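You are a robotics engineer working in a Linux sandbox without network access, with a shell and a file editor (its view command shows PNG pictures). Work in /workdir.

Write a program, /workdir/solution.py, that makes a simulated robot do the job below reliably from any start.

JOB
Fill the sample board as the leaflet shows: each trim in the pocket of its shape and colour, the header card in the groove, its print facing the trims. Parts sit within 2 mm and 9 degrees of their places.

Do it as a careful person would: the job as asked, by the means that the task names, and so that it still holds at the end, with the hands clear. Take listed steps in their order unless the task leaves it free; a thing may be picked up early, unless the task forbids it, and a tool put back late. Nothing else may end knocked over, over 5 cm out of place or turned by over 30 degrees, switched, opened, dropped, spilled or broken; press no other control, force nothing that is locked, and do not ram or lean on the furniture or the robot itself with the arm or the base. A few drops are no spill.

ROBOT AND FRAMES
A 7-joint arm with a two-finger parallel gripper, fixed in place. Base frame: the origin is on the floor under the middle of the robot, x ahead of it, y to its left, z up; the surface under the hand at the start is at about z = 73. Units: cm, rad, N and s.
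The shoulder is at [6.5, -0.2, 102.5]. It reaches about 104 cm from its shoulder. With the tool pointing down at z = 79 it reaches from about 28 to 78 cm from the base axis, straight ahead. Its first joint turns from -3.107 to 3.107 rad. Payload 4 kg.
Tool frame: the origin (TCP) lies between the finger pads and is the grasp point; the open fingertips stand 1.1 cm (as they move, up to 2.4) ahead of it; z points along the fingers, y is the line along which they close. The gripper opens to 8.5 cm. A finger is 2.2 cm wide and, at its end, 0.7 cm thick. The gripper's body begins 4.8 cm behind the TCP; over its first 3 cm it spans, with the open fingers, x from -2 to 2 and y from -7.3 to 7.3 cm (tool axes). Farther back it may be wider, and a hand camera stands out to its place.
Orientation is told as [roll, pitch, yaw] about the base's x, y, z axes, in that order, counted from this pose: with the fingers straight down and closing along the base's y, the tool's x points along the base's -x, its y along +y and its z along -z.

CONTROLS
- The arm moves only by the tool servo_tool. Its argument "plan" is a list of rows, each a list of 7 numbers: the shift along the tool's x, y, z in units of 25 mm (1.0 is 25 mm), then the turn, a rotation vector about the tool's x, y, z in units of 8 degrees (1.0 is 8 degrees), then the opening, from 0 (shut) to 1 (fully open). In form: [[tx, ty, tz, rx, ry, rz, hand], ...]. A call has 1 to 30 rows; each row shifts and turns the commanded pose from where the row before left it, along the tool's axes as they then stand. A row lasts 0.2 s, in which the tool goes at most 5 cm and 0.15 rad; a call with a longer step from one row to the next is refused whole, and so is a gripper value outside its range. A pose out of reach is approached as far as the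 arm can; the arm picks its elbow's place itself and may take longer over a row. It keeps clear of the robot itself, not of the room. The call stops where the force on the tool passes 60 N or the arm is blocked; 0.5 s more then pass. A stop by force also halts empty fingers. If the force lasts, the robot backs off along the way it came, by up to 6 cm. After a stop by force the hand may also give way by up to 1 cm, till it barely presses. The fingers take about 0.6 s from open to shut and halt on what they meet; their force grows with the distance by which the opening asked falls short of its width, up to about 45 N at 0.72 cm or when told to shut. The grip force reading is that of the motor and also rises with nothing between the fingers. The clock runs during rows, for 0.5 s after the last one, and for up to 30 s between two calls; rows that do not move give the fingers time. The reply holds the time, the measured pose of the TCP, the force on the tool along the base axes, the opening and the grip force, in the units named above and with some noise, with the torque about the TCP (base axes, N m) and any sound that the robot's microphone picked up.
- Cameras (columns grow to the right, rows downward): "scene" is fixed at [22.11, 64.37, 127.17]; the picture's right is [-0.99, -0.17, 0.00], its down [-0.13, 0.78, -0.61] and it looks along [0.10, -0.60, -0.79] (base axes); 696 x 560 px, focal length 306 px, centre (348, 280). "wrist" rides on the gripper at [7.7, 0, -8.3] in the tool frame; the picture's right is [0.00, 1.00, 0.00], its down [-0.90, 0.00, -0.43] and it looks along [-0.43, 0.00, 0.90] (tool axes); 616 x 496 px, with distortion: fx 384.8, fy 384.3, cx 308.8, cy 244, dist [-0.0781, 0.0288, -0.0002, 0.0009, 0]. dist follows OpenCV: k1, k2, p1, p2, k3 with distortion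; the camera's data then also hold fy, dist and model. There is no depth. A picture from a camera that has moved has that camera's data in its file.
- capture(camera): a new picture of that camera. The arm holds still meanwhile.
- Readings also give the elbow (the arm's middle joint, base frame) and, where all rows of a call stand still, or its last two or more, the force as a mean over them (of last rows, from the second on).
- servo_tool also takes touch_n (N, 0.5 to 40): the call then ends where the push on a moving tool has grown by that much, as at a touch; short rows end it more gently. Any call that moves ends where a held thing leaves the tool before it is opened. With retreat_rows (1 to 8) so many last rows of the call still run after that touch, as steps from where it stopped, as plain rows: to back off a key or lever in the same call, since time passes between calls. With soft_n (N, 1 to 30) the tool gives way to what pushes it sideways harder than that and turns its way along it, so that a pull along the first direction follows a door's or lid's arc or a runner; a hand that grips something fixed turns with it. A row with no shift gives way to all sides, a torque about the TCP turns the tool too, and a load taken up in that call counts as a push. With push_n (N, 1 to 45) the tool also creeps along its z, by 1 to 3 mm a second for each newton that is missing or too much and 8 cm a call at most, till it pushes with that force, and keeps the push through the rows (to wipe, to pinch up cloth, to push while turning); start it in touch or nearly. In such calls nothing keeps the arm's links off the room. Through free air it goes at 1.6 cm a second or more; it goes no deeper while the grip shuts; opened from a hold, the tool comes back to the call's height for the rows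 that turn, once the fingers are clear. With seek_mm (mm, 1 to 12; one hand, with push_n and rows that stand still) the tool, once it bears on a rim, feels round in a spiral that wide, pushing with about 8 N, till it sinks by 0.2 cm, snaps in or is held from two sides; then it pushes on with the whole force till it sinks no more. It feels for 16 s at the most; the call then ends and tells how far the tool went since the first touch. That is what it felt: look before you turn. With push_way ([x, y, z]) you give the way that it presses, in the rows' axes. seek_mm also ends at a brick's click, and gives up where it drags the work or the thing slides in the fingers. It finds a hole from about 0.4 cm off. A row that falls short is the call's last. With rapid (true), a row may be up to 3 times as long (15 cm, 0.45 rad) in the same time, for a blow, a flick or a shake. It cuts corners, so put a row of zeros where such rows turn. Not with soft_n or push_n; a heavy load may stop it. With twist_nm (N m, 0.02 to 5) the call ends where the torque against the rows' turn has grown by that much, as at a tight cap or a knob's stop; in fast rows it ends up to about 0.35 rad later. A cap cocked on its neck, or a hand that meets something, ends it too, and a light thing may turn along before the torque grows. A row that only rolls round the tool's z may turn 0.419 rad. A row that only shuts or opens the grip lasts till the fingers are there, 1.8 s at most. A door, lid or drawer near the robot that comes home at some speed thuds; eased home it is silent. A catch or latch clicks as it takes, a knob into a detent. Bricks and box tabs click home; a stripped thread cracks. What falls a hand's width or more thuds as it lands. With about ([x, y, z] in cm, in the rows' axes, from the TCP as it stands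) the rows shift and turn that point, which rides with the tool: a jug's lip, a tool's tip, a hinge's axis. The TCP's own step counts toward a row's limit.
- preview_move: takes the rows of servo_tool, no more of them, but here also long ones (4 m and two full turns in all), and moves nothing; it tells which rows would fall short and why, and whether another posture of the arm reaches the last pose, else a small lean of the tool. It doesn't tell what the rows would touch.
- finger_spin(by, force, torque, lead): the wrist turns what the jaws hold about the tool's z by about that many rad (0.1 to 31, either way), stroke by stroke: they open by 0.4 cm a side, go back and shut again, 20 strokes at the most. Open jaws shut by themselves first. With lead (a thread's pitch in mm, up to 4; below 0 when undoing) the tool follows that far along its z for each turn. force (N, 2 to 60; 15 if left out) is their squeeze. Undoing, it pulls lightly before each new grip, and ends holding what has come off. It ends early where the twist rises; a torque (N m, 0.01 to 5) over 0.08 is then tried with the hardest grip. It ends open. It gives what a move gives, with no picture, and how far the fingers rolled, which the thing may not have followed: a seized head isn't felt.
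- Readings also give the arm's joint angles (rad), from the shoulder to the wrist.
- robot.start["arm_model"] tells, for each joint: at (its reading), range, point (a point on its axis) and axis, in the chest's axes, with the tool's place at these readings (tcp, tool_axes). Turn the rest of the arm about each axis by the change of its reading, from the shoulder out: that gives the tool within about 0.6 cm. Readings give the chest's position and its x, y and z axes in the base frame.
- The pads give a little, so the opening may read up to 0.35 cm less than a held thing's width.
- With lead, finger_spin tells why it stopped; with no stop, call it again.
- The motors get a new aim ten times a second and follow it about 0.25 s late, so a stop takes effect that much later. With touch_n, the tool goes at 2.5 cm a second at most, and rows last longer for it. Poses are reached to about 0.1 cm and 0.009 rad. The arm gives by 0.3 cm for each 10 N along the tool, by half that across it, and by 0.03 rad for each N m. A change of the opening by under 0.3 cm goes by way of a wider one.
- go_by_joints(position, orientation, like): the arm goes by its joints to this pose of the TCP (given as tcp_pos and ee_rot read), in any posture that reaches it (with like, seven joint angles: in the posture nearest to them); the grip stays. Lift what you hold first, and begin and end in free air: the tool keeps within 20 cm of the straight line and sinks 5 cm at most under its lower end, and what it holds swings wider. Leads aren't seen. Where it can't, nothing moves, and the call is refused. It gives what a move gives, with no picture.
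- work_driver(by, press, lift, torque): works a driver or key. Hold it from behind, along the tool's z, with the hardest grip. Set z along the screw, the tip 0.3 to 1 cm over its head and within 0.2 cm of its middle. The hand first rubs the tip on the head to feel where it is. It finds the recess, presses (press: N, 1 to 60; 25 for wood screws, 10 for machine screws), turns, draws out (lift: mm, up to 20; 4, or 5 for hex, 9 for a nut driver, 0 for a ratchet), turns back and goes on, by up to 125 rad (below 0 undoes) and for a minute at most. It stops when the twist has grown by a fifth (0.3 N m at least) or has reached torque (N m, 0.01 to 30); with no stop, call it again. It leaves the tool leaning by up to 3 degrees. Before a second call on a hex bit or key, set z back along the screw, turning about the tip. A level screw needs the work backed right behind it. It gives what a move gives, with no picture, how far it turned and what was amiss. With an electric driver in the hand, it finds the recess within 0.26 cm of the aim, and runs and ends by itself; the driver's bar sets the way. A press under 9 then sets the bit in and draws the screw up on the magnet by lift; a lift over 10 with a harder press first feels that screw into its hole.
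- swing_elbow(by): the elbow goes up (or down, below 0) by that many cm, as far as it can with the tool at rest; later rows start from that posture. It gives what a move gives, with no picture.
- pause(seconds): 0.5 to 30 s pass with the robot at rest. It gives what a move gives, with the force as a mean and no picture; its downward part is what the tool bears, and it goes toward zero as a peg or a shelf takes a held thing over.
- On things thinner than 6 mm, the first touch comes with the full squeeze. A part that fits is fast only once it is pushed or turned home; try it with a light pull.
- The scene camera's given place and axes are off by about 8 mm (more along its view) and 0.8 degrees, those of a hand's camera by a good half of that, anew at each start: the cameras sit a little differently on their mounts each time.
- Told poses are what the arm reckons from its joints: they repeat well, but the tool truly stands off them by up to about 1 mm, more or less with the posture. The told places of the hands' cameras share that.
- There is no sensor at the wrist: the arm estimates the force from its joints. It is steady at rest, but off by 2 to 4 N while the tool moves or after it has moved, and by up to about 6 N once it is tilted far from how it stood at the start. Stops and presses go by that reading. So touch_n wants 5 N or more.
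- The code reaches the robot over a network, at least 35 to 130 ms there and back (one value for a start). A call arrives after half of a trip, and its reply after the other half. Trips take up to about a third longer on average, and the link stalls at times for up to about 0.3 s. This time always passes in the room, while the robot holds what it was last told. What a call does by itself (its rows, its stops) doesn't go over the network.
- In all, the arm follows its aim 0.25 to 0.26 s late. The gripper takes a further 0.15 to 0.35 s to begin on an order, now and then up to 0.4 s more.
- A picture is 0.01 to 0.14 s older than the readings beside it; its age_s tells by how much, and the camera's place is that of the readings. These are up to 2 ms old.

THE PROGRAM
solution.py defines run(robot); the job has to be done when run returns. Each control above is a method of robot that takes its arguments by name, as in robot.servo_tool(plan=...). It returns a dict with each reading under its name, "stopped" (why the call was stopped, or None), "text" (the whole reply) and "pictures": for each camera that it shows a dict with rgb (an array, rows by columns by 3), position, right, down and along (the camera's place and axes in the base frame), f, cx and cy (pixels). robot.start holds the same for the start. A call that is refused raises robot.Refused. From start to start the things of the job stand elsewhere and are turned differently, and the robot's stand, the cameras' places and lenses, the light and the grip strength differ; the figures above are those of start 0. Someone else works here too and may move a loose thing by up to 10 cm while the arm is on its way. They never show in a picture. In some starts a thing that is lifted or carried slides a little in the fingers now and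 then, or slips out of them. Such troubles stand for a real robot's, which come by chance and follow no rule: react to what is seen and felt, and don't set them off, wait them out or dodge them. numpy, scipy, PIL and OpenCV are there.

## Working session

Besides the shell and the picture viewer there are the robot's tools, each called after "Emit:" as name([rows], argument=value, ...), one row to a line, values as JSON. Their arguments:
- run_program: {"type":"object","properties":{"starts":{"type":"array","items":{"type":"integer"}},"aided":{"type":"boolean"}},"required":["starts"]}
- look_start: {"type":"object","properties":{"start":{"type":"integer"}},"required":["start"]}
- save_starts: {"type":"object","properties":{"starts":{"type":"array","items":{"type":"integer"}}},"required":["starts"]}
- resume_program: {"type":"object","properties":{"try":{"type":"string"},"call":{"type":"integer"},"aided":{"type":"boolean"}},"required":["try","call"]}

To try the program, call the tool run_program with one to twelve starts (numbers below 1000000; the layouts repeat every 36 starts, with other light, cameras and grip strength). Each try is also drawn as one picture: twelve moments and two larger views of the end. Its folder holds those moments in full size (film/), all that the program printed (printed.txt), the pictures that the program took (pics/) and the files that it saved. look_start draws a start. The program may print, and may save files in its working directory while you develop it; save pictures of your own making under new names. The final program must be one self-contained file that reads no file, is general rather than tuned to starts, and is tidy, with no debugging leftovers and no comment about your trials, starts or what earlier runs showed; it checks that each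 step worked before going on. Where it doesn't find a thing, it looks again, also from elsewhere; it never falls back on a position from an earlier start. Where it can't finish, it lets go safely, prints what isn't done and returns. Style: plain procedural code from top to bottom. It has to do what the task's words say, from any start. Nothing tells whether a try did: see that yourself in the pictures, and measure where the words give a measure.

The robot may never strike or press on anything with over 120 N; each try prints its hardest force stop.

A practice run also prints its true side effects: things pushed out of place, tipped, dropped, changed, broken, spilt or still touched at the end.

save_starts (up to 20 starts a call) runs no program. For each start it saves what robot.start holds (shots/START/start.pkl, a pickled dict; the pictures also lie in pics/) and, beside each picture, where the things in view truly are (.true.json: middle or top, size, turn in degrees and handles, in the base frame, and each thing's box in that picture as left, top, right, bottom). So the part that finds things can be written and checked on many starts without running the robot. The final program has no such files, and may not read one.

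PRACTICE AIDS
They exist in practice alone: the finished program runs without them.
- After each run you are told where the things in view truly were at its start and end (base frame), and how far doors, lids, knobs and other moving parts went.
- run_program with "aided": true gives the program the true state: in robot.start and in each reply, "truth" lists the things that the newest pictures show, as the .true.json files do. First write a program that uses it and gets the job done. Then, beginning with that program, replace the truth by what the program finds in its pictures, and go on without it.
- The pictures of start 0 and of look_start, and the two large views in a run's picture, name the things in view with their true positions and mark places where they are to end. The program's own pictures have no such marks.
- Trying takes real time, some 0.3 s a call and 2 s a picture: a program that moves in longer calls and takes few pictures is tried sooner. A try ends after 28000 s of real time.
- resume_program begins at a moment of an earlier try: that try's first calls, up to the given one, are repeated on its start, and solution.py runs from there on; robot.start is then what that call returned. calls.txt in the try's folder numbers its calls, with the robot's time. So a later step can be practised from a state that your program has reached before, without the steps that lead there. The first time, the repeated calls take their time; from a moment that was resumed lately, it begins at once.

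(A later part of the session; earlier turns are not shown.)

View /workdir/v/sheet_033_start30.png

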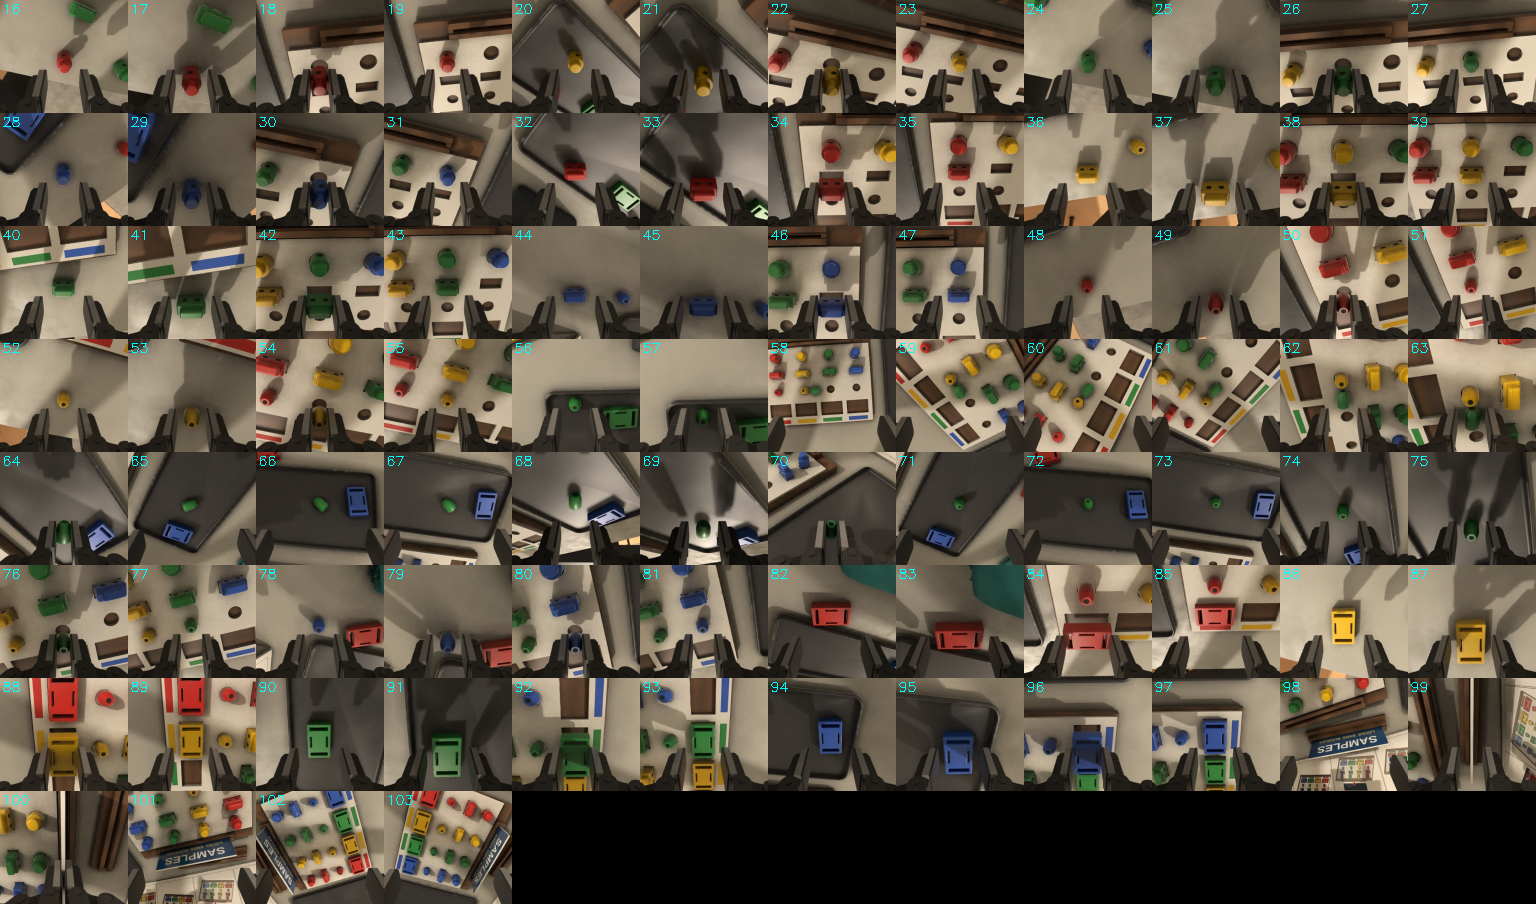

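View /workdir/v/sheet_034_start436.png

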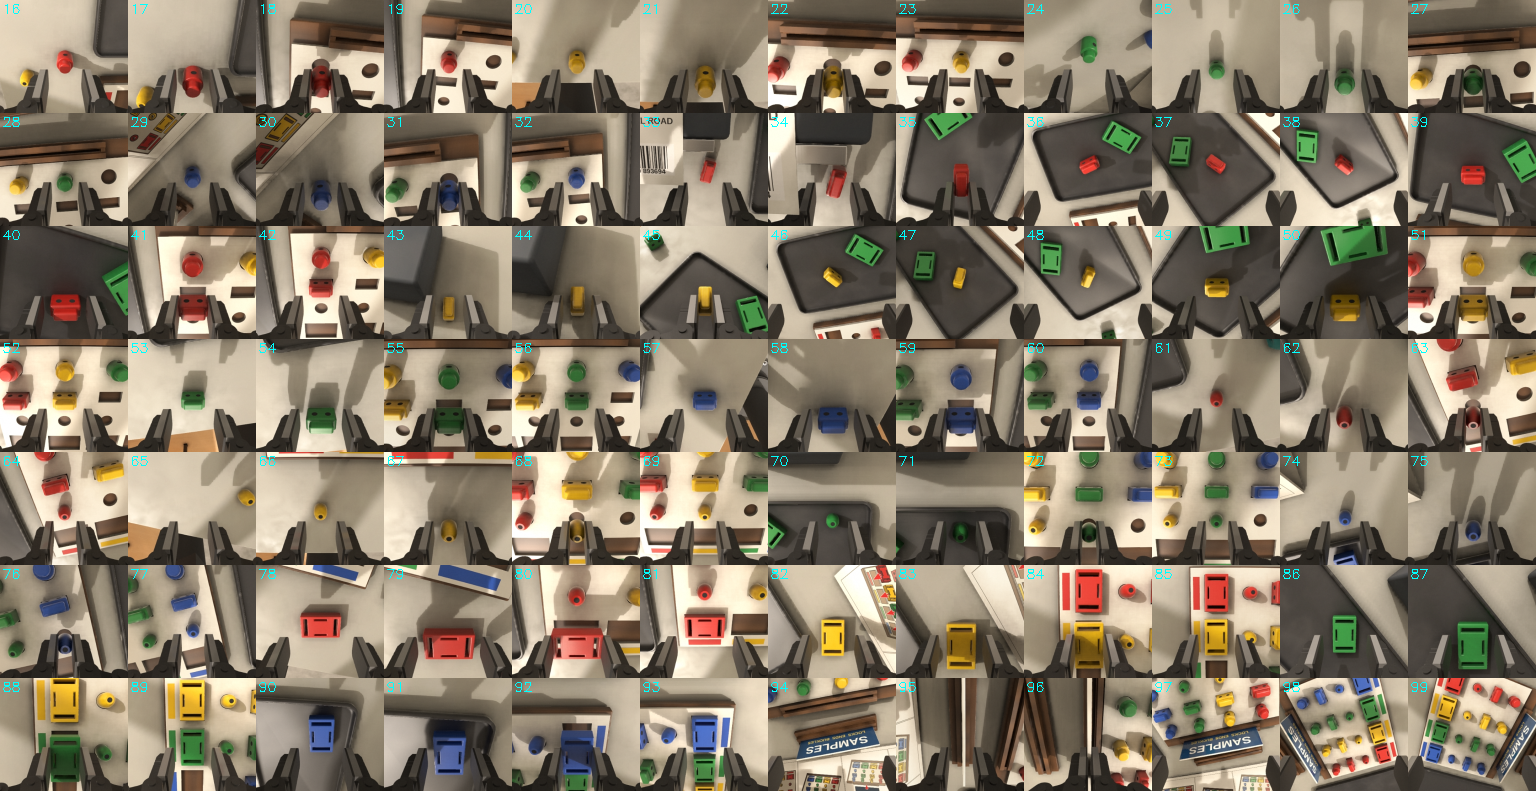

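View /workdir/v/sheet_034_start401.png

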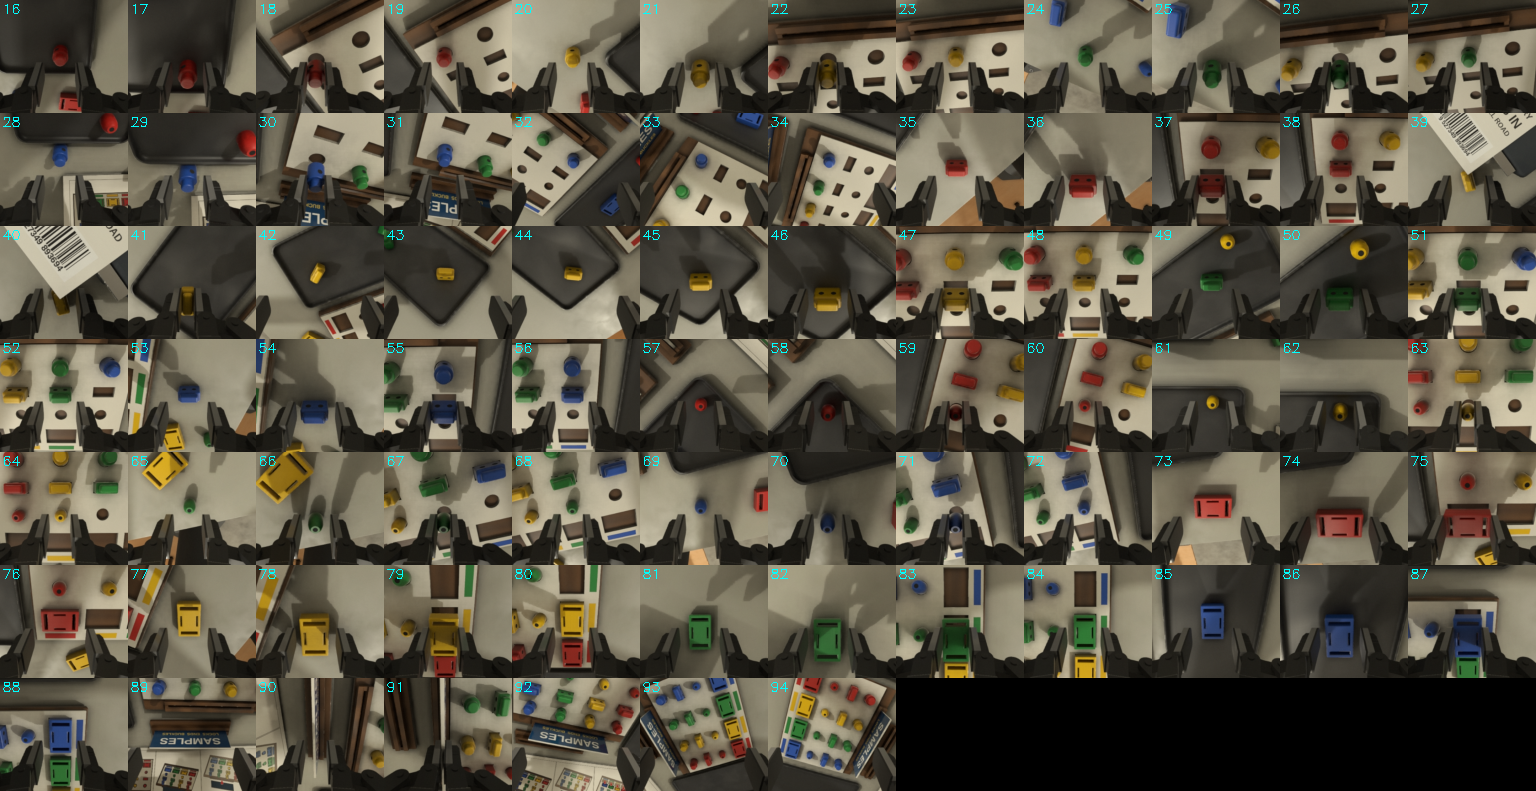

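View /workdir/v/sheet_034_start415.png

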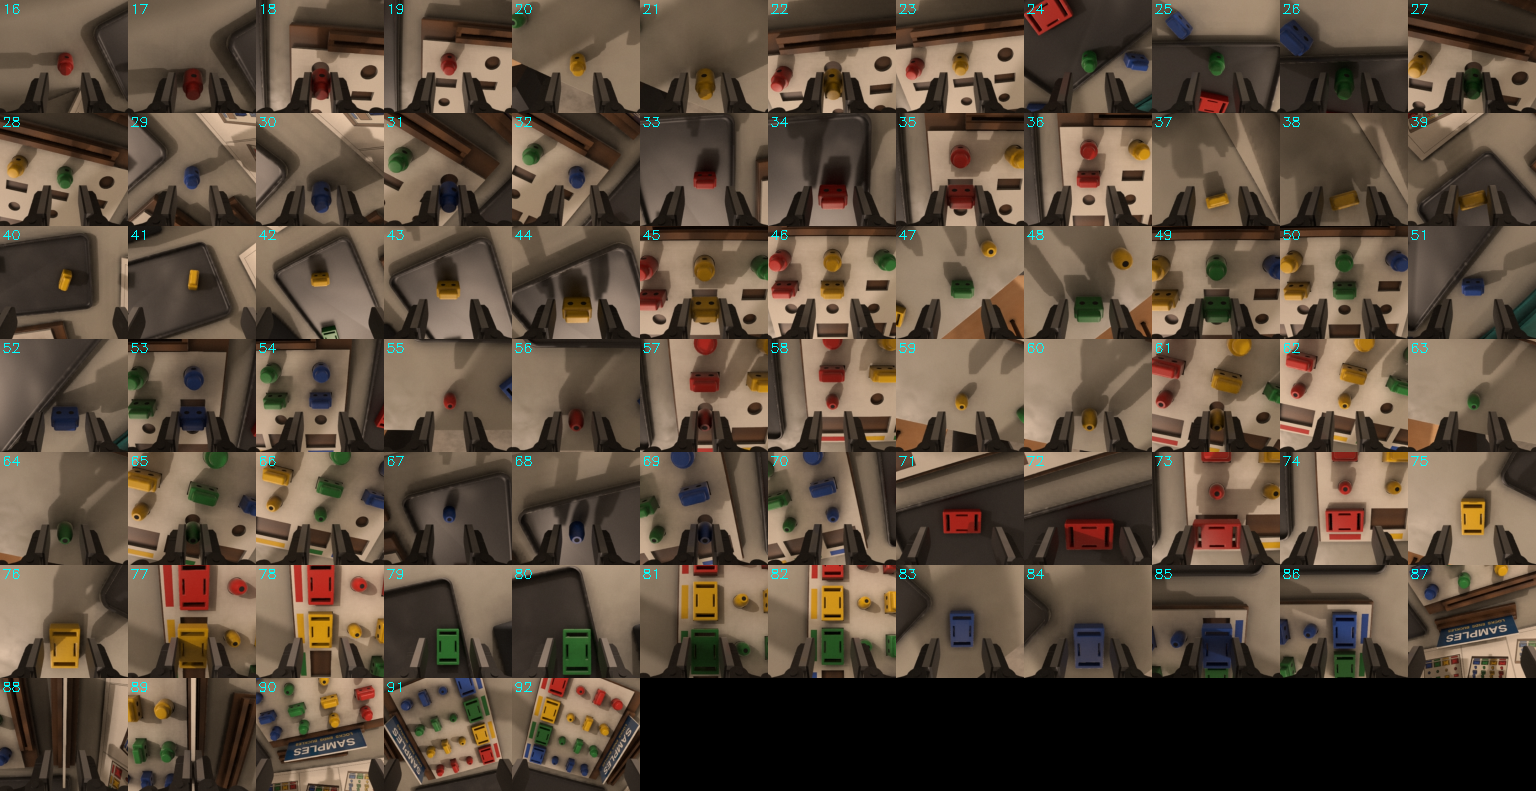

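View /workdir/v/sheet_033_start34.png

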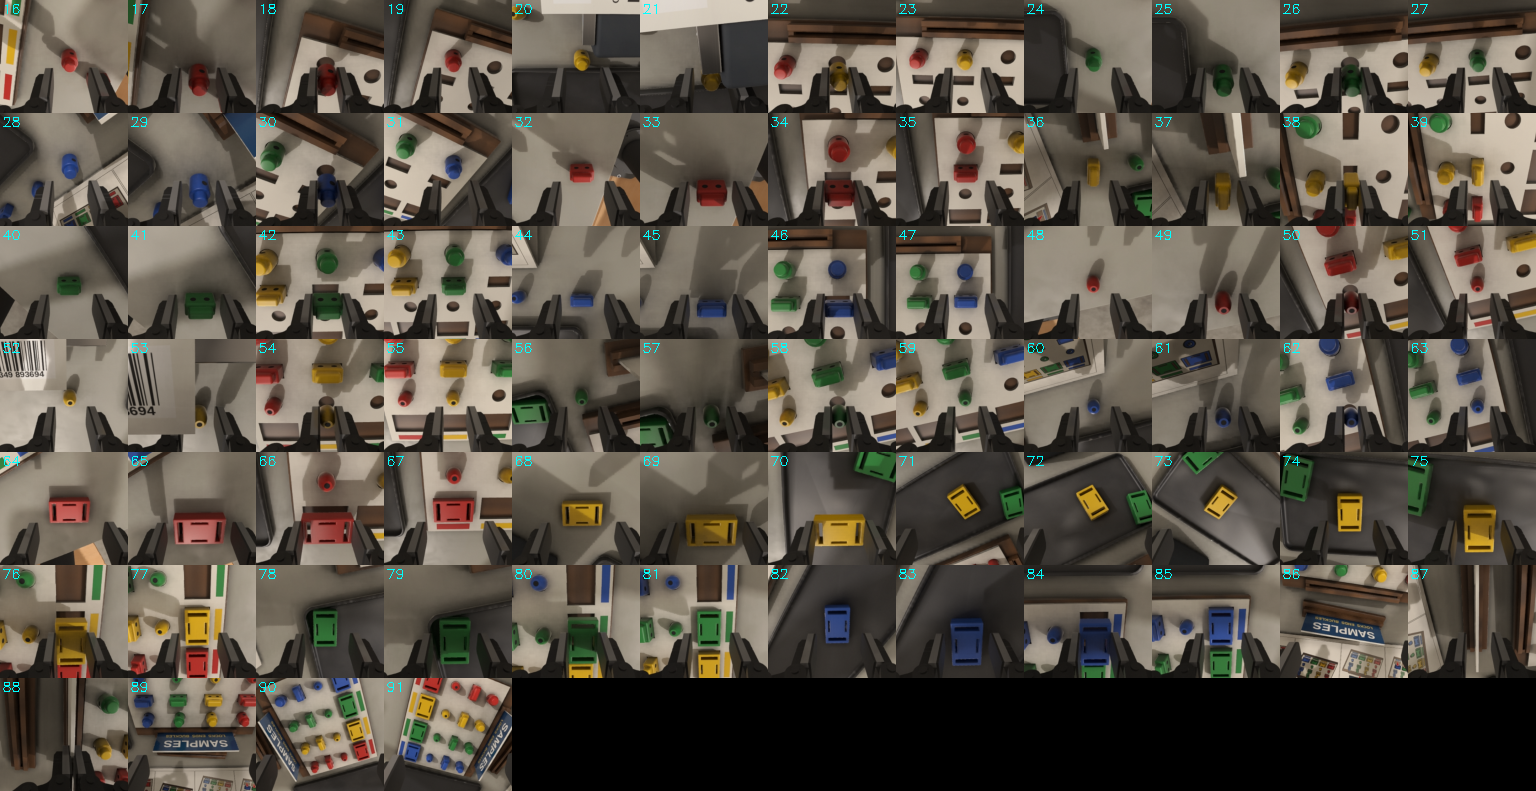

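View /workdir/v/sheet_033_start31.png

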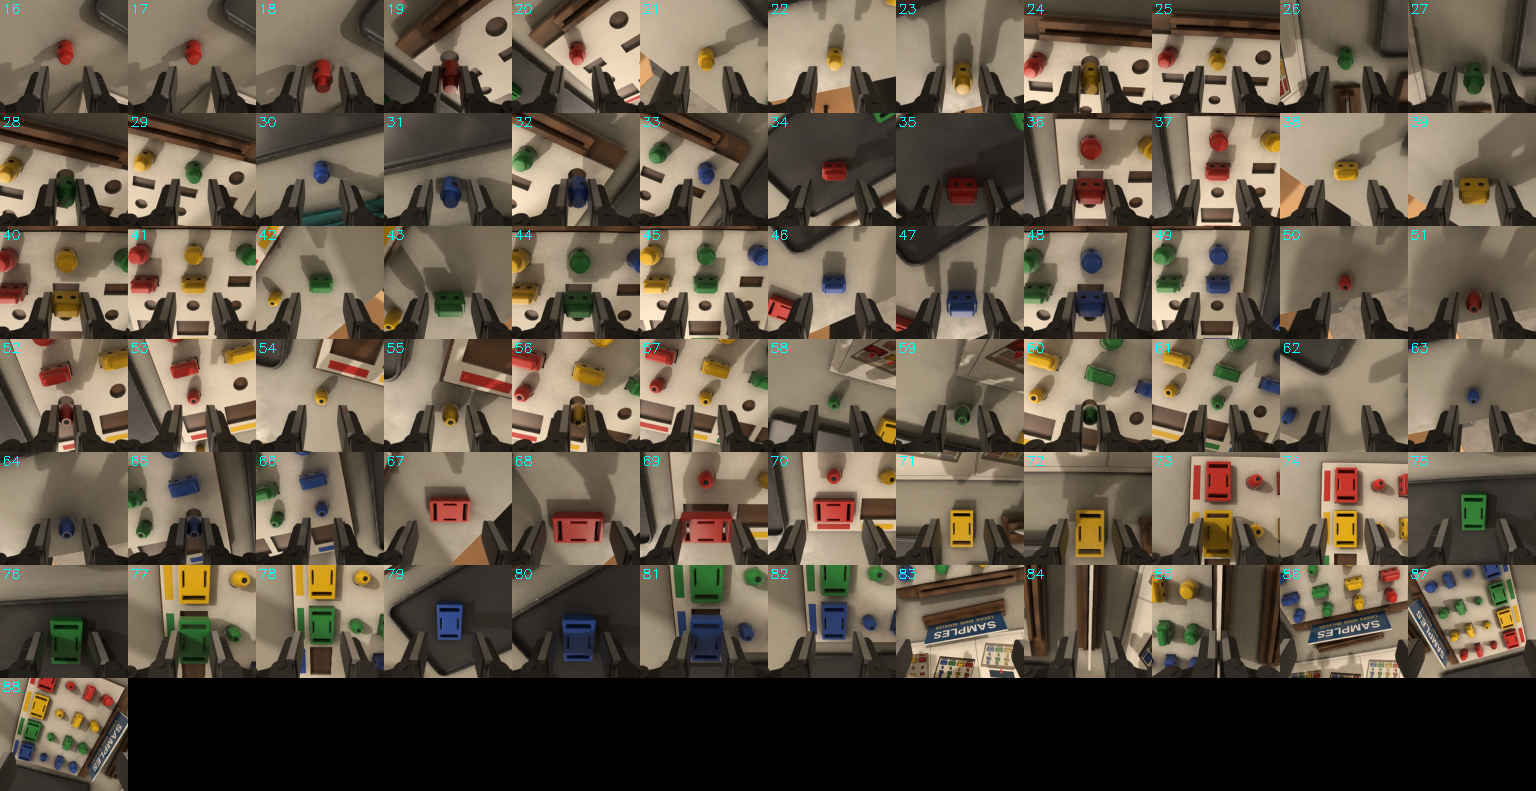

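Emit:
run_program(starts=[720,722,727,729,731,733,735,737,740,742,744,748])

```text
start 720: the program ran to its end; ended at 565 s after 318 calls; force stops 0; side effects: none; picture: runs/035_start720/film.png
truly, at the start (base frame, cm): red buckle middle [65.8, 18.9, 74.0], turned -118.0 degrees; yellow buckle middle [19.6, 49.5, 73.6], turned -70.0 degrees; green buckle middle [33.0, 39.1, 74.0], turned 113.0 degrees; blue buckle middle [76.6, 15.6, 73.6], turned -123.0 degrees; red bell end middle [52.9, 5.8, 74.0], turned 34.0 degrees; yellow bell end middle [31.4, 25.3, 74.0], turned 74.0 degrees; green bell end middle [32.7, 21.0, 74.0], turned -78.0 degrees; blue bell end middle [75.7, 29.4, 74.0], turned 139.0 degrees; red twin lock middle [56.5, 50.9, 74.3], turned -49.0 degrees; yellow twin lock middle [48.7, 61.9, 74.3], turned 170.0 degrees; green twin lock middle [52.9, 53.5, 74.3], turned -161.0 degrees; blue twin lock middle [68.1, 6.3, 74.3], turned -157.0 degrees; red drum lock middle [71.0, 25.0, 74.8], turned 157.0 degrees; yellow drum lock middle [17.5, 36.2, 74.4], turned 51.0 degrees; green drum lock middle [43.7, 10.5, 74.4], turned -3.0 degrees; blue drum lock middle [55.4, 3.1, 74.4], turned 18.0 degrees
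truly, at the end (base frame, cm): red buckle middle [40.3, 32.0, 75.0], turned -45.0 degrees; yellow buckle middle [44.2, 28.3, 75.0], turned -45.0 degrees; green buckle middle [48.0, 24.4, 75.0], turned 135.0 degrees; blue buckle middle [51.8, 20.6, 75.0], turned -45.0 degrees; red bell end middle [43.2, 34.8, 75.4], turned 34.0 degrees; yellow bell end middle [47.1, 31.1, 75.4], turned 73.0 degrees; green bell end middle [50.8, 27.3, 75.4], turned -79.0 degrees; blue bell end middle [54.7, 23.4, 75.4], turned 139.0 degrees; red twin lock middle [45.7, 37.4, 75.7], turned -46.0 degrees; yellow twin lock middle [49.5, 33.5, 75.7], turned 135.0 degrees; green twin lock middle [53.3, 29.7, 75.7], turned 134.0 degrees; blue twin lock middle [57.2, 25.9, 75.7], turned 134.0 degrees; red drum lock middle [48.2, 39.8, 75.8], turned 134.0 degrees; yellow drum lock middle [52.0, 36.0, 75.8], turned -45.0 degrees; green drum lock middle [55.8, 32.2, 75.8], turned -45.0 degrees; blue drum lock middle [59.6, 28.3, 75.8], turned 136.0 degrees

start 722: the program ran to its end; ended at 655 s after 355 calls; force stops 0; side effects: none; picture: runs/035_start722/film.png
truly, at the start (base frame, cm): red buckle middle [77.6, 31.8, 73.6], turned 72.0 degrees; yellow buckle middle [46.7, 58.8, 73.6], turned 36.0 degrees; green buckle middle [9.6, 49.2, 73.6], turned -86.0 degrees; blue buckle middle [72.7, 24.3, 73.6], turned 44.0 degrees; red bell end middle [61.8, 40.2, 74.0], turned -171.0 degrees; yellow bell end middle [26.1, 37.1, 74.0], turned 178.0 degrees; green bell end middle [22.9, 55.6, 74.4], turned 144.0 degrees; blue bell end middle [65.9, 38.7, 74.0], turned 57.0 degrees; red twin lock middle [26.9, 48.6, 74.7], turned -106.0 degrees; yellow twin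 lock middle [22.8, 31.9, 74.3], turned -115.0 degrees; green twin lock middle [33.3, 24.3, 74.3], turned 26.0 degrees; blue twin lock middle [67.2, 19.4, 74.3], turned -80.0 degrees; red drum lock middle [28.1, 30.5, 74.4], turned 155.0 degrees; yellow drum lock middle [20.8, 41.9, 74.4], turned -151.0 degrees; green drum lock middle [47.0, 14.7, 74.4], turned 58.0 degrees; blue drum lock middle [54.4, 53.8, 74.4], turned 144.0 degrees
truly, at the end (base frame, cm): red buckle middle [33.3, 39.2, 75.0], turned -45.0 degrees; yellow buckle middle [37.1, 35.3, 75.0], turned -45.0 degrees; green buckle middle [40.9, 31.4, 75.0], turned -45.0 degrees; blue buckle middle [44.8, 27.7, 75.0], turned 135.0 degrees; red bell end middle [36.2, 42.0, 75.4], turned -141.0 degrees; yellow bell end middle [40.0, 38.2, 75.4], turned 178.0 degrees; green bell end middle [43.8, 34.3, 75.4], turned 68.0 degrees; blue bell end middle [47.6, 30.5, 75.4], turned 57.0 degrees; red twin lock middle [38.6, 44.5, 75.7], turned -45.0 degrees; yellow twin lock middle [42.4, 40.6, 75.7], turned -46.0 degrees; green twin lock middle [46.2, 36.8, 75.7], turned -46.0 degrees; blue twin lock middle [50.1, 32.9, 75.7], turned -45.0 degrees; red drum lock middle [41.1, 46.9, 75.8], turned 136.0 degrees; yellow drum lock middle [44.9, 43.1, 75.8], turned 135.0 degrees; green drum lock middle [48.7, 39.3, 75.8], turned 134.0 degrees; blue drum lock middle [52.6, 35.4, 75.8], turned -45.0 degrees

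start 727: the program ran to its end; ended at 538 s after 305 calls; force stops 0; side effects: none; picture: runs/035_start727/film.png
truly, at the start (base frame, cm): red buckle middle [56.7, 8.4, 74.0], turned -128.0 degrees; yellow buckle middle [37.3, 43.6, 74.0], turned 144.0 degrees; green buckle middle [19.0, 33.6, 73.6], turned 104.0 degrees; blue buckle middle [48.8, 2.6, 73.6], turned -31.0 degrees; red bell end middle [60.7, 0.3, 74.0], turned -54.0 degrees; yellow bell end middle [42.6, 9.9, 74.0], turned 44.0 degrees; blue bell end middle [66.4, 29.3, 74.0], turned 10.0 degrees; red twin lock middle [15.8, 41.0, 74.3], turned 155.0 degrees; yellow twin lock middle [30.4, 22.0, 74.3], turned 82.0 degrees; green twin lock middle [35.8, 17.9, 74.3], turned 20.0 degrees; blue twin lock middle [82.1, 23.3, 74.3], turned 76.0 degrees; red drum lock middle [68.4, 32.6, 74.4], turned 46.0 degrees; yellow drum lock middle [47.2, 50.9, 74.4], turned 135.0 degrees; green drum lock middle [75.7, 14.7, 74.4], turned -179.0 degrees; blue drum lock middle [67.8, 17.9, 74.8], turned -63.0 degrees; header card middle [58.9, 38.7, 76.5], turned -56.0 degrees
truly, at the end (base frame, cm): red buckle middle [36.8, 28.5, 75.0], turned -45.0 degrees; yellow buckle middle [40.6, 24.7, 75.0], turned 134.0 degrees; green buckle middle [44.5, 20.8, 75.0], turned 135.0 degrees; blue buckle middle [48.3, 17.0, 75.0], turned -45.0 degrees; red bell end middle [39.7, 31.3, 75.4], turned 6.0 degrees; yellow bell end middle [43.5, 27.5, 75.4], turned 44.0 degrees; green bell end middle [47.3, 23.7, 75.4], turned -4.0 degrees; blue bell end middle [51.1, 19.9, 75.4], turned -19.0 degrees; red twin lock middle [42.2, 33.8, 75.7], turned 135.0 degrees; yellow twin lock middle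 [45.9, 30.1, 75.7], turned 135.0 degrees; green twin lock middle [49.8, 26.2, 75.7], turned -46.0 degrees; blue twin lock middle [53.6, 22.3, 75.7], turned 135.0 degrees; red drum lock middle [44.7, 36.3, 75.8], turned 134.0 degrees; yellow drum lock middle [48.5, 32.5, 75.8], turned 136.0 degrees; green drum lock middle [52.2, 28.7, 75.8], turned 138.0 degrees; blue drum lock middle [56.1, 24.9, 75.8], turned -47.0 degrees

start 729: the program ran to its end; ended at 646 s after 348 calls; force stops 0; side effects: none; picture: runs/035_start729/film.png
truly, at the start (base frame, cm): red buckle middle [67.9, 29.1, 73.6], turned 132.0 degrees; yellow buckle middle [35.1, 63.9, 73.6], turned -41.0 degrees; green buckle middle [27.6, 21.8, 73.6], turned 141.0 degrees; blue buckle middle [79.9, 23.0, 73.6], turned -117.0 degrees; red bell end middle [33.3, 14.7, 74.0], turned 158.0 degrees; yellow bell end middle [26.3, 33.7, 74.4], turned 125.0 degrees; green bell end middle [49.8, 49.8, 74.0], turned 174.0 degrees; blue bell end middle [65.7, 3.3, 74.0], turned -11.0 degrees; red twin lock middle [17.3, 38.4, 74.3], turned -125.0 degrees; yellow twin lock middle [40.0, 15.8, 74.3], turned -123.0 degrees; green twin lock middle [31.5, 33.2, 74.7], turned -16.0 degrees; blue twin lock middle [72.4, 25.5, 74.3], turned 109.0 degrees; red drum lock middle [67.5, 22.4, 74.8], turned 63.0 degrees; yellow drum lock middle [41.8, 44.3, 74.8], turned 31.0 degrees; green drum lock middle [54.4, -0.9, 73.9], turned -45.0 degrees; blue drum lock middle [62.0, 38.5, 74.4], turned -21.0 degrees
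truly, at the end (base frame, cm): red buckle middle [36.8, 28.5, 75.0], turned -45.0 degrees; yellow buckle middle [40.7, 24.6, 75.0], turned -45.0 degrees; green buckle middle [44.5, 20.9, 75.0], turned 135.0 degrees; blue buckle middle [48.3, 17.1, 75.0], turned 135.0 degrees; red bell end middle [39.7, 31.3, 75.4], turned 158.0 degrees; yellow bell end middle [43.5, 27.5, 75.4], turned 52.0 degrees; green bell end middle [47.4, 23.7, 75.4], turned 129.0 degrees; blue bell end middle [51.2, 19.9, 75.4], turned 49.0 degrees; red twin lock middle [42.1, 33.9, 75.7], turned 135.0 degrees; yellow twin lock middle [45.9, 30.0, 75.7], turned 135.0 degrees; green twin lock middle [49.8, 26.2, 75.7], turned -45.0 degrees; blue twin lock middle [53.6, 22.4, 75.7], turned 135.0 degrees; red drum lock middle [44.6, 36.3, 75.8], turned 134.0 degrees; yellow drum lock middle [48.5, 32.5, 75.8], turned -47.0 degrees; green drum lock middle [52.3, 28.6, 75.8], turned -44.0 degrees; blue drum lock middle [56.1, 24.8, 75.8], turned 135.0 degrees

start 731: the program ran to its end; ended at 565 s after 315 calls; force stops 0; side effects: none; picture: runs/035_start731/film.png
truly, at the start (base frame, cm): red buckle middle [30.9, -16.4, 73.6], turned -10.0 degrees; yellow buckle middle [65.6, 16.6, 73.6], turned 73.0 degrees; green buckle middle [48.5, 11.3, 74.0], turned -31.0 degrees; blue buckle middle [64.0, -21.5, 73.6], turned -2.0 degrees; red bell end middle [70.5, -32.7, 74.0], turned -75.0 degrees; green bell end middle [66.1, -7.8, 74.0], turned -126.0 degrees; blue bell end middle [64.3, -28.5, 74.0], turned 105.0 degrees; red twin lock middle [33.6, 3.9, 74.3], turned 40.0 degrees; yellow twin lock middle [31.2, 19.4, 74.3], turned 176.0 degrees; green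 twin lock middle [63.9, 2.0, 74.3], turned 92.0 degrees; blue twin lock middle [50.0, -39.7, 74.3], turned -178.0 degrees; red drum lock middle [35.6, -38.8, 74.4], turned -162.0 degrees; yellow drum lock middle [33.7, -3.8, 74.4], turned 82.0 degrees; green drum lock middle [57.8, -31.6, 74.8], turned 100.0 degrees; blue drum lock middle [38.6, -27.7, 74.8], turned -129.0 degrees; header card middle [62.0, -9.0, 76.5], turned -90.0 degrees
truly, at the end (base frame, cm): red buckle middle [41.2, -1.0, 75.0], turned -90.0 degrees; yellow buckle middle [41.2, -6.3, 75.0], turned 90.0 degrees; green buckle middle [41.1, -11.7, 75.0], turned -90.0 degrees; blue buckle middle [41.2, -17.1, 75.0], turned 90.0 degrees; red bell end middle [45.2, -1.0, 75.4], turned 150.0 degrees; yellow bell end middle [45.2, -6.4, 75.4], turned 63.0 degrees; green bell end middle [45.2, -11.7, 75.4], turned -126.0 degrees; blue bell end middle [45.2, -17.1, 75.4], turned 134.0 degrees; red twin lock middle [48.7, -0.9, 75.7], turned 90.0 degrees; yellow twin lock middle [48.7, -6.4, 75.7], turned 90.0 degrees; green twin lock middle [48.7, -11.7, 75.7], turned 90.0 degrees; blue twin lock middle [48.7, -17.2, 75.7], turned -90.0 degrees; red drum lock middle [52.2, -0.9, 75.8], turned -91.0 degrees; yellow drum lock middle [52.3, -6.3, 75.8], turned 90.0 degrees; green drum lock middle [52.2, -11.8, 75.8], turned 87.0 degrees; blue drum lock middle [52.2, -17.2, 75.8], turned -88.0 degrees

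start 733: the program ran to its end; ended at 576 s after 321 calls; force stops 0; side effects: none; picture: runs/035_start733/film.png
truly, at the start (base frame, cm): red buckle middle [80.1, 34.1, 73.6], turned 153.0 degrees; yellow buckle middle [41.8, 77.9, 73.6], turned 50.0 degrees; green buckle middle [30.0, 35.8, 73.6], turned -9.0 degrees; blue buckle middle [69.1, 34.4, 74.0], turned 73.0 degrees; red bell end middle [38.4, 21.6, 74.0], turned -161.0 degrees; yellow bell end middle [13.8, 48.2, 74.0], turned -53.0 degrees; green bell end middle [24.3, 59.2, 74.0], turned -28.0 degrees; blue bell end middle [58.1, 55.8, 74.0], turned -133.0 degrees; red twin lock middle [26.8, 52.7, 74.7], turned -167.0 degrees; yellow twin lock middle [35.9, 53.3, 74.7], turned -83.0 degrees; green twin lock middle [36.8, 68.9, 74.3], turned -179.0 degrees; blue twin lock middle [61.7, 14.3, 74.3], turned 75.0 degrees; red drum lock middle [71.7, 29.5, 74.8], turned -19.0 degrees; yellow drum lock middle [48.3, 19.2, 74.4], turned 144.0 degrees; green drum lock middle [58.5, 19.7, 74.8], turned -32.0 degrees; blue drum lock middle [66.3, 21.1, 74.4], turned 135.0 degrees
truly, at the end (base frame, cm): red buckle middle [36.8, 42.7, 75.0], turned 135.0 degrees; yellow buckle middle [40.7, 38.8, 75.0], turned 135.0 degrees; green buckle middle [44.5, 35.1, 75.0], turned -45.0 degrees; blue buckle middle [48.3, 31.2, 75.0], turned 135.0 degrees; red bell end middle [39.7, 45.5, 75.4], turned -162.0 degrees; yellow bell end middle [43.6, 41.7, 75.4], turned -52.0 degrees; green bell end middle [47.3, 37.9, 75.4], turned -88.0 degrees; blue bell end middle [51.2, 34.1, 75.4], turned -133.0 degrees; red twin lock middle [42.1, 48.0, 75.7], turned 135.0 degrees; yellow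 twin lock middle [46.0, 44.1, 75.7], turned -45.0 degrees; green twin lock middle [49.9, 40.3, 75.7], turned 135.0 degrees; blue twin lock middle [53.6, 36.5, 75.7], turned 135.0 degrees; red drum lock middle [44.6, 50.4, 75.8], turned -45.0 degrees; yellow drum lock middle [48.5, 46.6, 75.8], turned 135.0 degrees; green drum lock middle [52.3, 42.8, 75.8], turned -45.0 degrees; blue drum lock middle [56.1, 39.0, 75.8], turned 136.0 degrees

start 735: the program ran to its end; ended at 686 s after 376 calls; force stops 0; side effects: none; picture: runs/035_start735/film.png
truly, at the start (base frame, cm): red buckle middle [24.6, 37.1, 73.6], turned -114.0 degrees; yellow buckle middle [62.3, 62.2, 73.6], turned 149.0 degrees; green buckle middle [25.6, 58.9, 73.6], turned -136.0 degrees; blue buckle middle [45.9, 5.9, 73.6], turned -6.0 degrees; red bell end middle [23.4, 28.0, 74.0], turned -150.0 degrees; blue bell end middle [35.9, 13.2, 74.4], turned -106.0 degrees; red twin lock middle [26.3, 66.6, 74.3], turned 47.0 degrees; yellow twin lock middle [60.8, 52.4, 74.3], turned 63.0 degrees; green twin lock middle [24.8, 44.1, 74.3], turned 129.0 degrees; blue twin lock middle [55.2, 13.4, 74.7], turned -75.0 degrees; red drum lock middle [59.7, 25.6, 74.4], turned -77.0 degrees; green drum lock middle [53.9, 7.1, 74.4], turned 72.0 degrees; blue drum lock middle [67.5, 9.3, 74.4], turned 86.0 degrees; header card middle [58.0, 38.6, 76.5], turned -105.0 degrees; black trim tray middle [44.0, 15.2, 73.5], turned -90.0 degrees; folded teal t-shirt middle [43.8, -8.8, 76.1], turned -89.0 degrees
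truly, at the end (base frame, cm): red buckle middle [36.3, 44.1, 75.0], turned -90.0 degrees; yellow buckle middle [36.2, 38.7, 75.0], turned -90.0 degrees; green buckle middle [36.2, 33.2, 75.0], turned -89.0 degrees; blue buckle middle [36.2, 27.9, 75.0], turned -90.0 degrees; red bell end middle [40.3, 44.1, 75.4], turned -165.0 degrees; yellow bell end middle [40.2, 38.7, 75.4], turned -55.0 degrees; green bell end middle [40.3, 33.3, 75.4], turned -68.0 degrees; blue bell end middle [40.3, 27.9, 75.4], turned -106.0 degrees; red twin lock middle [43.8, 44.1, 75.7], turned -90.0 degrees; yellow twin lock middle [43.7, 38.7, 75.7], turned 91.0 degrees; green twin lock middle [43.7, 33.3, 75.7], turned 90.0 degrees; blue twin lock middle [43.7, 27.9, 75.7], turned -90.0 degrees; red drum lock middle [47.2, 44.0, 75.8], turned -92.0 degrees; yellow drum lock middle [47.2, 38.6, 75.8], turned -89.0 degrees; green drum lock middle [47.2, 33.3, 75.8], turned 93.0 degrees; blue drum lock middle [47.2, 28.0, 75.8], turned -83.0 degrees
truly, parts that move: brown mailer right inner wall turns from 90 (shut) to 0 (open) degrees: 0 at the start, 0 to 0 on the way, 0 at the end

start 737: the program ran to its end; ended at 602 s after 336 calls; force stops 0; side effects: none; picture: runs/035_start737/film.png
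truly, at the start (base frame, cm): red buckle middle [70.1, 15.3, 73.6], turned 99.0 degrees; yellow buckle middle [30.5, 60.5, 73.6], turned 62.0 degrees; green buckle middle [33.2, 75.5, 73.6], turned 11.0 degrees; blue buckle middle [31.0, 32.8, 73.6], turned -139.0 degrees; red bell end middle [59.4, 15.1, 74.4], turned 131.0 degrees; yellow bell end middle [34.9, 43.1, 74.0], turned 140.0 degrees; green bell end middle [61.5, 51.8, 74.0], turned -52.0 degrees; blue bell end middle [31.3, 15.8, 74.0], turned 177.0 degrees; red twin lock middle [32.1, 50.7, 74.3], turned -79.0 degrees; yellow twin lock middle [27.7, 66.2, 74.3], turned 156.0 degrees; green twin lock middle [60.8, 60.4, 74.7], turned 158.0 degrees; blue twin lock middle [49.9, 10.7, 74.3], turned 165.0 degrees; red drum lock middle [28.3, 25.6, 74.4], turned 150.0 degrees; yellow drum lock middle [55.5, 56.7, 74.8], turned 92.0 degrees; green drum lock middle [54.3, 19.3, 74.8], turned 44.0 degrees; blue drum lock middle [64.1, 25.5, 74.4], turned -139.0 degrees
truly, at the end (base frame, cm): red buckle middle [41.2, 49.1, 75.0], turned 90.0 degrees; yellow buckle middle [41.2, 43.6, 75.0], turned 90.0 degrees; green buckle middle [41.1, 38.2, 75.0], turned -90.0 degrees; blue buckle middle [41.3, 32.9, 75.0], turned -90.0 degrees; red bell end middle [45.2, 49.2, 75.4], turned 147.0 degrees; yellow bell end middle [45.3, 43.7, 75.4], turned 140.0 degrees; green bell end middle [45.3, 38.3, 75.4], turned -112.0 degrees; blue bell end middle [45.2, 32.9, 75.4], turned 177.0 degrees; red twin lock middle [48.7, 49.1, 75.7], turned -90.0 degrees; yellow twin lock middle [48.7, 43.7, 75.7], turned 90.0 degrees; green twin lock middle [48.7, 38.3, 75.7], turned 89.0 degrees; blue twin lock middle [48.8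, 32.9, 75.7], turned 90.0 degrees; red drum lock middle [52.2, 49.2, 75.8], turned 90.0 degrees; yellow drum lock middle [52.2, 43.8, 75.8], turned 93.0 degrees; green drum lock middle [52.3, 38.3, 75.8], turned 90.0 degrees; blue drum lock middle [52.3, 32.9, 75.8], turned 91.0 degrees

start 740: the program ran to its end; ended at 699 s after 385 calls; force stops 0; side effects: none; picture: runs/035_start740/film.png
truly, at the start (base frame, cm): red buckle middle [66.9, -44.8, 73.6], turned 54.0 degrees; yellow buckle middle [56.2, 6.2, 74.0], turned -28.0 degrees; green buckle middle [70.7, 13.3, 73.6], turned -135.0 degrees; blue buckle middle [46.6, -38.4, 74.0], turned -90.0 degrees; red bell end middle [31.2, -22.4, 74.0], turned -112.0 degrees; yellow bell end middle [29.9, 5.1, 74.0], turned 89.0 degrees; green bell end middle [39.7, 15.2, 74.0], turned -13.0 degrees; blue bell end middle [59.5, -25.8, 74.0], turned -79.0 degrees; red twin lock middle [48.9, 4.0, 74.7], turned 139.0 degrees; yellow twin lock middle [33.9, -7.6, 74.3], turned -163.0 degrees; green twin lock middle [39.5, 3.1, 74.7], turned -144.0 degrees; blue twin lock middle [51.7, -31.4, 74.7], turned 157.0 degrees; red drum lock middle [33.6, -39.0, 74.4], turned 60.0 degrees; yellow drum lock middle [33.5, -2.2, 74.4], turned 52.0 degrees; green drum lock middle [30.1, -30.6, 74.4], turned -65.0 degrees; blue drum lock middle [39.0, -37.0, 74.8], turned -67.0 degrees
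truly, at the end (base frame, cm): red buckle middle [41.2, -5.9, 75.0], turned 90.0 degrees; yellow buckle middle [41.2, -11.2, 75.0], turned -90.0 degrees; green buckle middle [41.2, -16.6, 75.0], turned 90.0 degrees; blue buckle middle [41.2, -22.1, 75.0], turned -91.0 degrees; red bell end middle [45.2, -5.9, 75.4], turned -113.0 degrees; yellow bell end middle [45.2, -11.3, 75.4], turned 89.0 degrees; green bell end middle [45.3, -16.7, 75.4], turned -103.0 degrees; blue bell end middle [45.3, -22.1, 75.4], turned -34.0 degrees; red twin lock middle [48.7, -5.9, 75.7], turned -91.0 degrees; yellow twin lock middle [48.7, -11.3, 75.7], turned -90.0 degrees; green twin lock middle [48.7, -16.7, 75.7], turned -90.0 degrees; blue twin lock middle [48.7, -22.1, 75.7], turned -91.0 degrees; red drum lock middle [52.2, -5.9, 75.8], turned 89.0 degrees; yellow drum lock middle [52.3, -11.3, 75.8], turned 90.0 degrees; green drum lock middle [52.3, -16.7, 75.8], turned -90.0 degrees; blue drum lock middle [52.2, -22.1, 75.8], turned -91.0 degrees

start 742: the program ran to its end; ended at 723 s after 384 calls; force stops 0; side effects: none; picture: runs/035_start742/film.png
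truly, at the start (base frame, cm): red buckle middle [61.2, 24.0, 74.0], turned 116.0 degrees; yellow buckle middle [33.6, 54.0, 74.0], turned 38.0 degrees; green buckle middle [14.8, 46.5, 73.6], turned -50.0 degrees; blue buckle middle [80.1, 31.5, 73.6], turned 118.0 degrees; red bell end middle [33.8, 28.3, 74.0], turned 109.0 degrees; yellow bell end middle [52.8, 53.0, 74.0], turned 150.0 degrees; green bell end middle [27.4, 31.4, 74.0], turned 45.0 degrees; blue bell end middle [63.5, 8.9, 73.7], turned -148.0 degrees; red twin lock middle [22.8, 35.8, 74.3], turned 96.0 degrees; yellow twin lock middle [36.6, 58.8, 74.7], turned -79.0 degrees; green twin lock middle [42.8, 63.1, 74.3], turned -15.0 degrees; blue twin lock middle [51.3, 3.9, 74.3], turned 165.0 degrees; red drum lock middle [43.8, 12.8, 74.4], turned 92.0 degrees; yellow drum lock middle [13.9, 41.2, 74.4], turned -41.0 degrees; green drum lock middle [69.2, 13.6, 74.4], turned -27.0 degrees; blue drum lock middle [71.1, 33.6, 74.4], turned 45.0 degrees
truly, at the end (base frame, cm): red buckle middle [36.8, 35.7, 75.0], turned 135.0 degrees; yellow buckle middle [40.7, 31.8, 75.0], turned -45.0 degrees; green buckle middle [44.4, 27.9, 75.0], turned -45.0 degrees; blue buckle middle [48.3, 24.2, 75.0], turned 135.0 degrees; red bell end middle [39.7, 38.5, 75.4], turned 109.0 degrees; yellow bell end middle [43.5, 34.5, 75.4], turned 105.0 degrees; green bell end middle [47.3, 30.8, 75.4], turned 45.0 degrees; blue bell end middle [51.1, 27.0, 75.4], turned 30.0 degrees; red twin lock middle [42.2, 40.9, 75.7], turned 135.0 degrees; yellow twin lock middle [46.0, 37.1, 75.7], turned -45.0 degrees; green twin lock middle [49.8, 33.3, 75.7], turned -45.0 degrees; blue twin lock middle [53.6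, 29.4, 75.7], turned 135.0 degrees; red drum lock middle [44.7, 43.4, 75.8], turned 136.0 degrees; yellow drum lock middle [48.5, 39.6, 75.8], turned -45.0 degrees; green drum lock middle [52.3, 35.7, 75.8], turned -47.0 degrees; blue drum lock middle [56.1, 31.9, 75.8], turned -42.0 degrees

start 744: the program ran to its end; ended at 566 s after 320 calls; force stops 0; side effects: none; picture: runs/035_start744/film.png
truly, at the start (base frame, cm): red buckle middle [53.8, -42.5, 74.0], turned 3.0 degrees; yellow buckle middle [47.8, 6.3, 74.0], turned 176.0 degrees; green buckle middle [36.8, 14.0, 73.6], turned -148.0 degrees; blue buckle middle [31.9, -34.6, 73.6], turned 37.0 degrees; red bell end middle [60.3, -34.7, 74.4], turned 28.0 degrees; yellow bell end middle [42.8, -0.8, 74.4], turned -39.0 degrees; blue bell end middle [42.8, -41.4, 74.4], turned -89.0 degrees; red twin lock middle [66.0, -2.2, 74.3], turned -131.0 degrees; yellow twin lock middle [50.0, -2.3, 74.7], turned -77.0 degrees; green twin lock middle [55.5, 9.6, 74.3], turned 136.0 degrees; blue twin lock middle [31.4, -49.3, 74.3], turned 123.0 degrees; red drum lock middle [68.4, -44.9, 74.4], turned -87.0 degrees; yellow drum lock middle [34.0, -8.7, 74.4], turned 150.0 degrees; green drum lock middle [46.9, -43.3, 74.8], turned -138.0 degrees; blue drum lock middle [33.5, -22.6, 74.4], turned -174.0 degrees; header card middle [61.9, -16.0, 76.5], turned -87.0 degrees
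truly, at the end (base frame, cm): red buckle middle [41.2, -10.9, 75.0], turned 90.0 degrees; yellow buckle middle [41.3, -16.3, 75.0], turned 90.0 degrees; green buckle middle [41.2, -21.7, 75.0], turned 89.0 degrees; blue buckle middle [41.2, -27.1, 75.0], turned 90.0 degrees; red bell end middle [45.2, -10.9, 75.4], turned 29.0 degrees; yellow bell end middle [45.2, -16.3, 75.4], turned -40.0 degrees; green bell end middle [45.2, -21.7, 75.4], turned -166.0 degrees; blue bell end middle [45.2, -27.2, 75.4], turned -90.0 degrees; red twin lock middle [48.7, -10.9, 75.7], turned -90.0 degrees; yellow twin lock middle [48.7, -16.4, 75.7], turned -90.0 degrees; green twin lock middle [48.7, -21.7, 75.7], turned 89.0 degrees; blue twin lock middle [48.7, -27.2, 75.7], turned 90.0 degrees; red drum lock middle [52.3, -10.9, 75.8], turned 89.0 degrees; yellow drum lock middle [52.2, -16.4, 75.8], turned 88.0 degrees; green drum lock middle [52.2, -21.8, 75.8], turned -92.0 degrees; blue drum lock middle [52.1, -27.2, 75.8], turned -90.0 degrees

start 748: the program ran to its end; ended at 546 s after 303 calls; force stops 0; side effects: none; picture: runs/035_start748/film.png
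truly, at the start (base frame, cm): red buckle middle [67.0, 32.7, 73.6], turned -51.0 degrees; yellow buckle middle [7.6, 43.2, 73.6], turned -65.0 degrees; green buckle middle [19.1, 46.2, 74.0], turned 10.0 degrees; blue buckle middle [47.2, 23.7, 74.0], turned -160.0 degrees; red bell end middle [53.0, 39.3, 74.0], turned 134.0 degrees; blue bell end middle [49.0, 14.2, 74.4], turned 10.0 degrees; red twin lock middle [16.3, 38.8, 74.3], turned -24.0 degrees; yellow twin lock middle [31.0, 61.7, 74.7], turned -142.0 degrees; green twin lock middle [27.1, 27.9, 74.3], turned -112.0 degrees; blue twin lock middle [69.2, 27.8, 74.3], turned 21.0 degrees; red drum lock middle [36.0, 16.5, 74.4], turned -73.0 degrees; yellow drum lock middle [19.9, 35.6, 74.4], turned -57.0 degrees; green drum lock middle [54.5, 15.2, 74.4], turned -40.0 degrees; blue drum lock middle [56.9, 43.0, 74.4], turned 96.0 degrees; header card middle [45.9, 49.1, 76.5], turned -51.0 degrees; black trim tray middle [52.2, 24.2, 73.5], turned -45.0 degrees
truly, at the end (base frame, cm): red buckle middle [26.3, 39.2, 75.0], turned -45.0 degrees; yellow buckle middle [30.1, 35.3, 75.0], turned -45.0 degrees; green buckle middle [33.9, 31.4, 75.0], turned -46.0 degrees; blue buckle middle [37.7, 27.6, 75.0], turned 135.0 degrees; red bell end middle [29.1, 42.0, 75.4], turned 119.0 degrees; yellow bell end middle [32.9, 38.2, 75.4], turned 7.0 degrees; green bell end middle [36.8, 34.3, 75.4], turned -112.0 degrees; blue bell end middle [40.5, 30.5, 75.4], turned 10.0 degrees; red twin lock middle [31.5, 44.5, 75.7], turned -45.0 degrees; yellow twin lock middle [35.3, 40.6, 75.7], turned 135.0 degrees; green twin lock middle [39.2, 36.8, 75.7], turned -45.0 degrees; blue twin lock middle [43.0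, 32.9, 75.7], turned -45.0 degrees; red drum lock middle [34.0, 46.9, 75.8], turned -43.0 degrees; yellow drum lock middle [37.9, 43.1, 75.8], turned -45.0 degrees; green drum lock middle [41.7, 39.3, 75.8], turned -45.0 degrees; blue drum lock middle [45.4, 35.4, 75.8], turned -44.0 degrees
```

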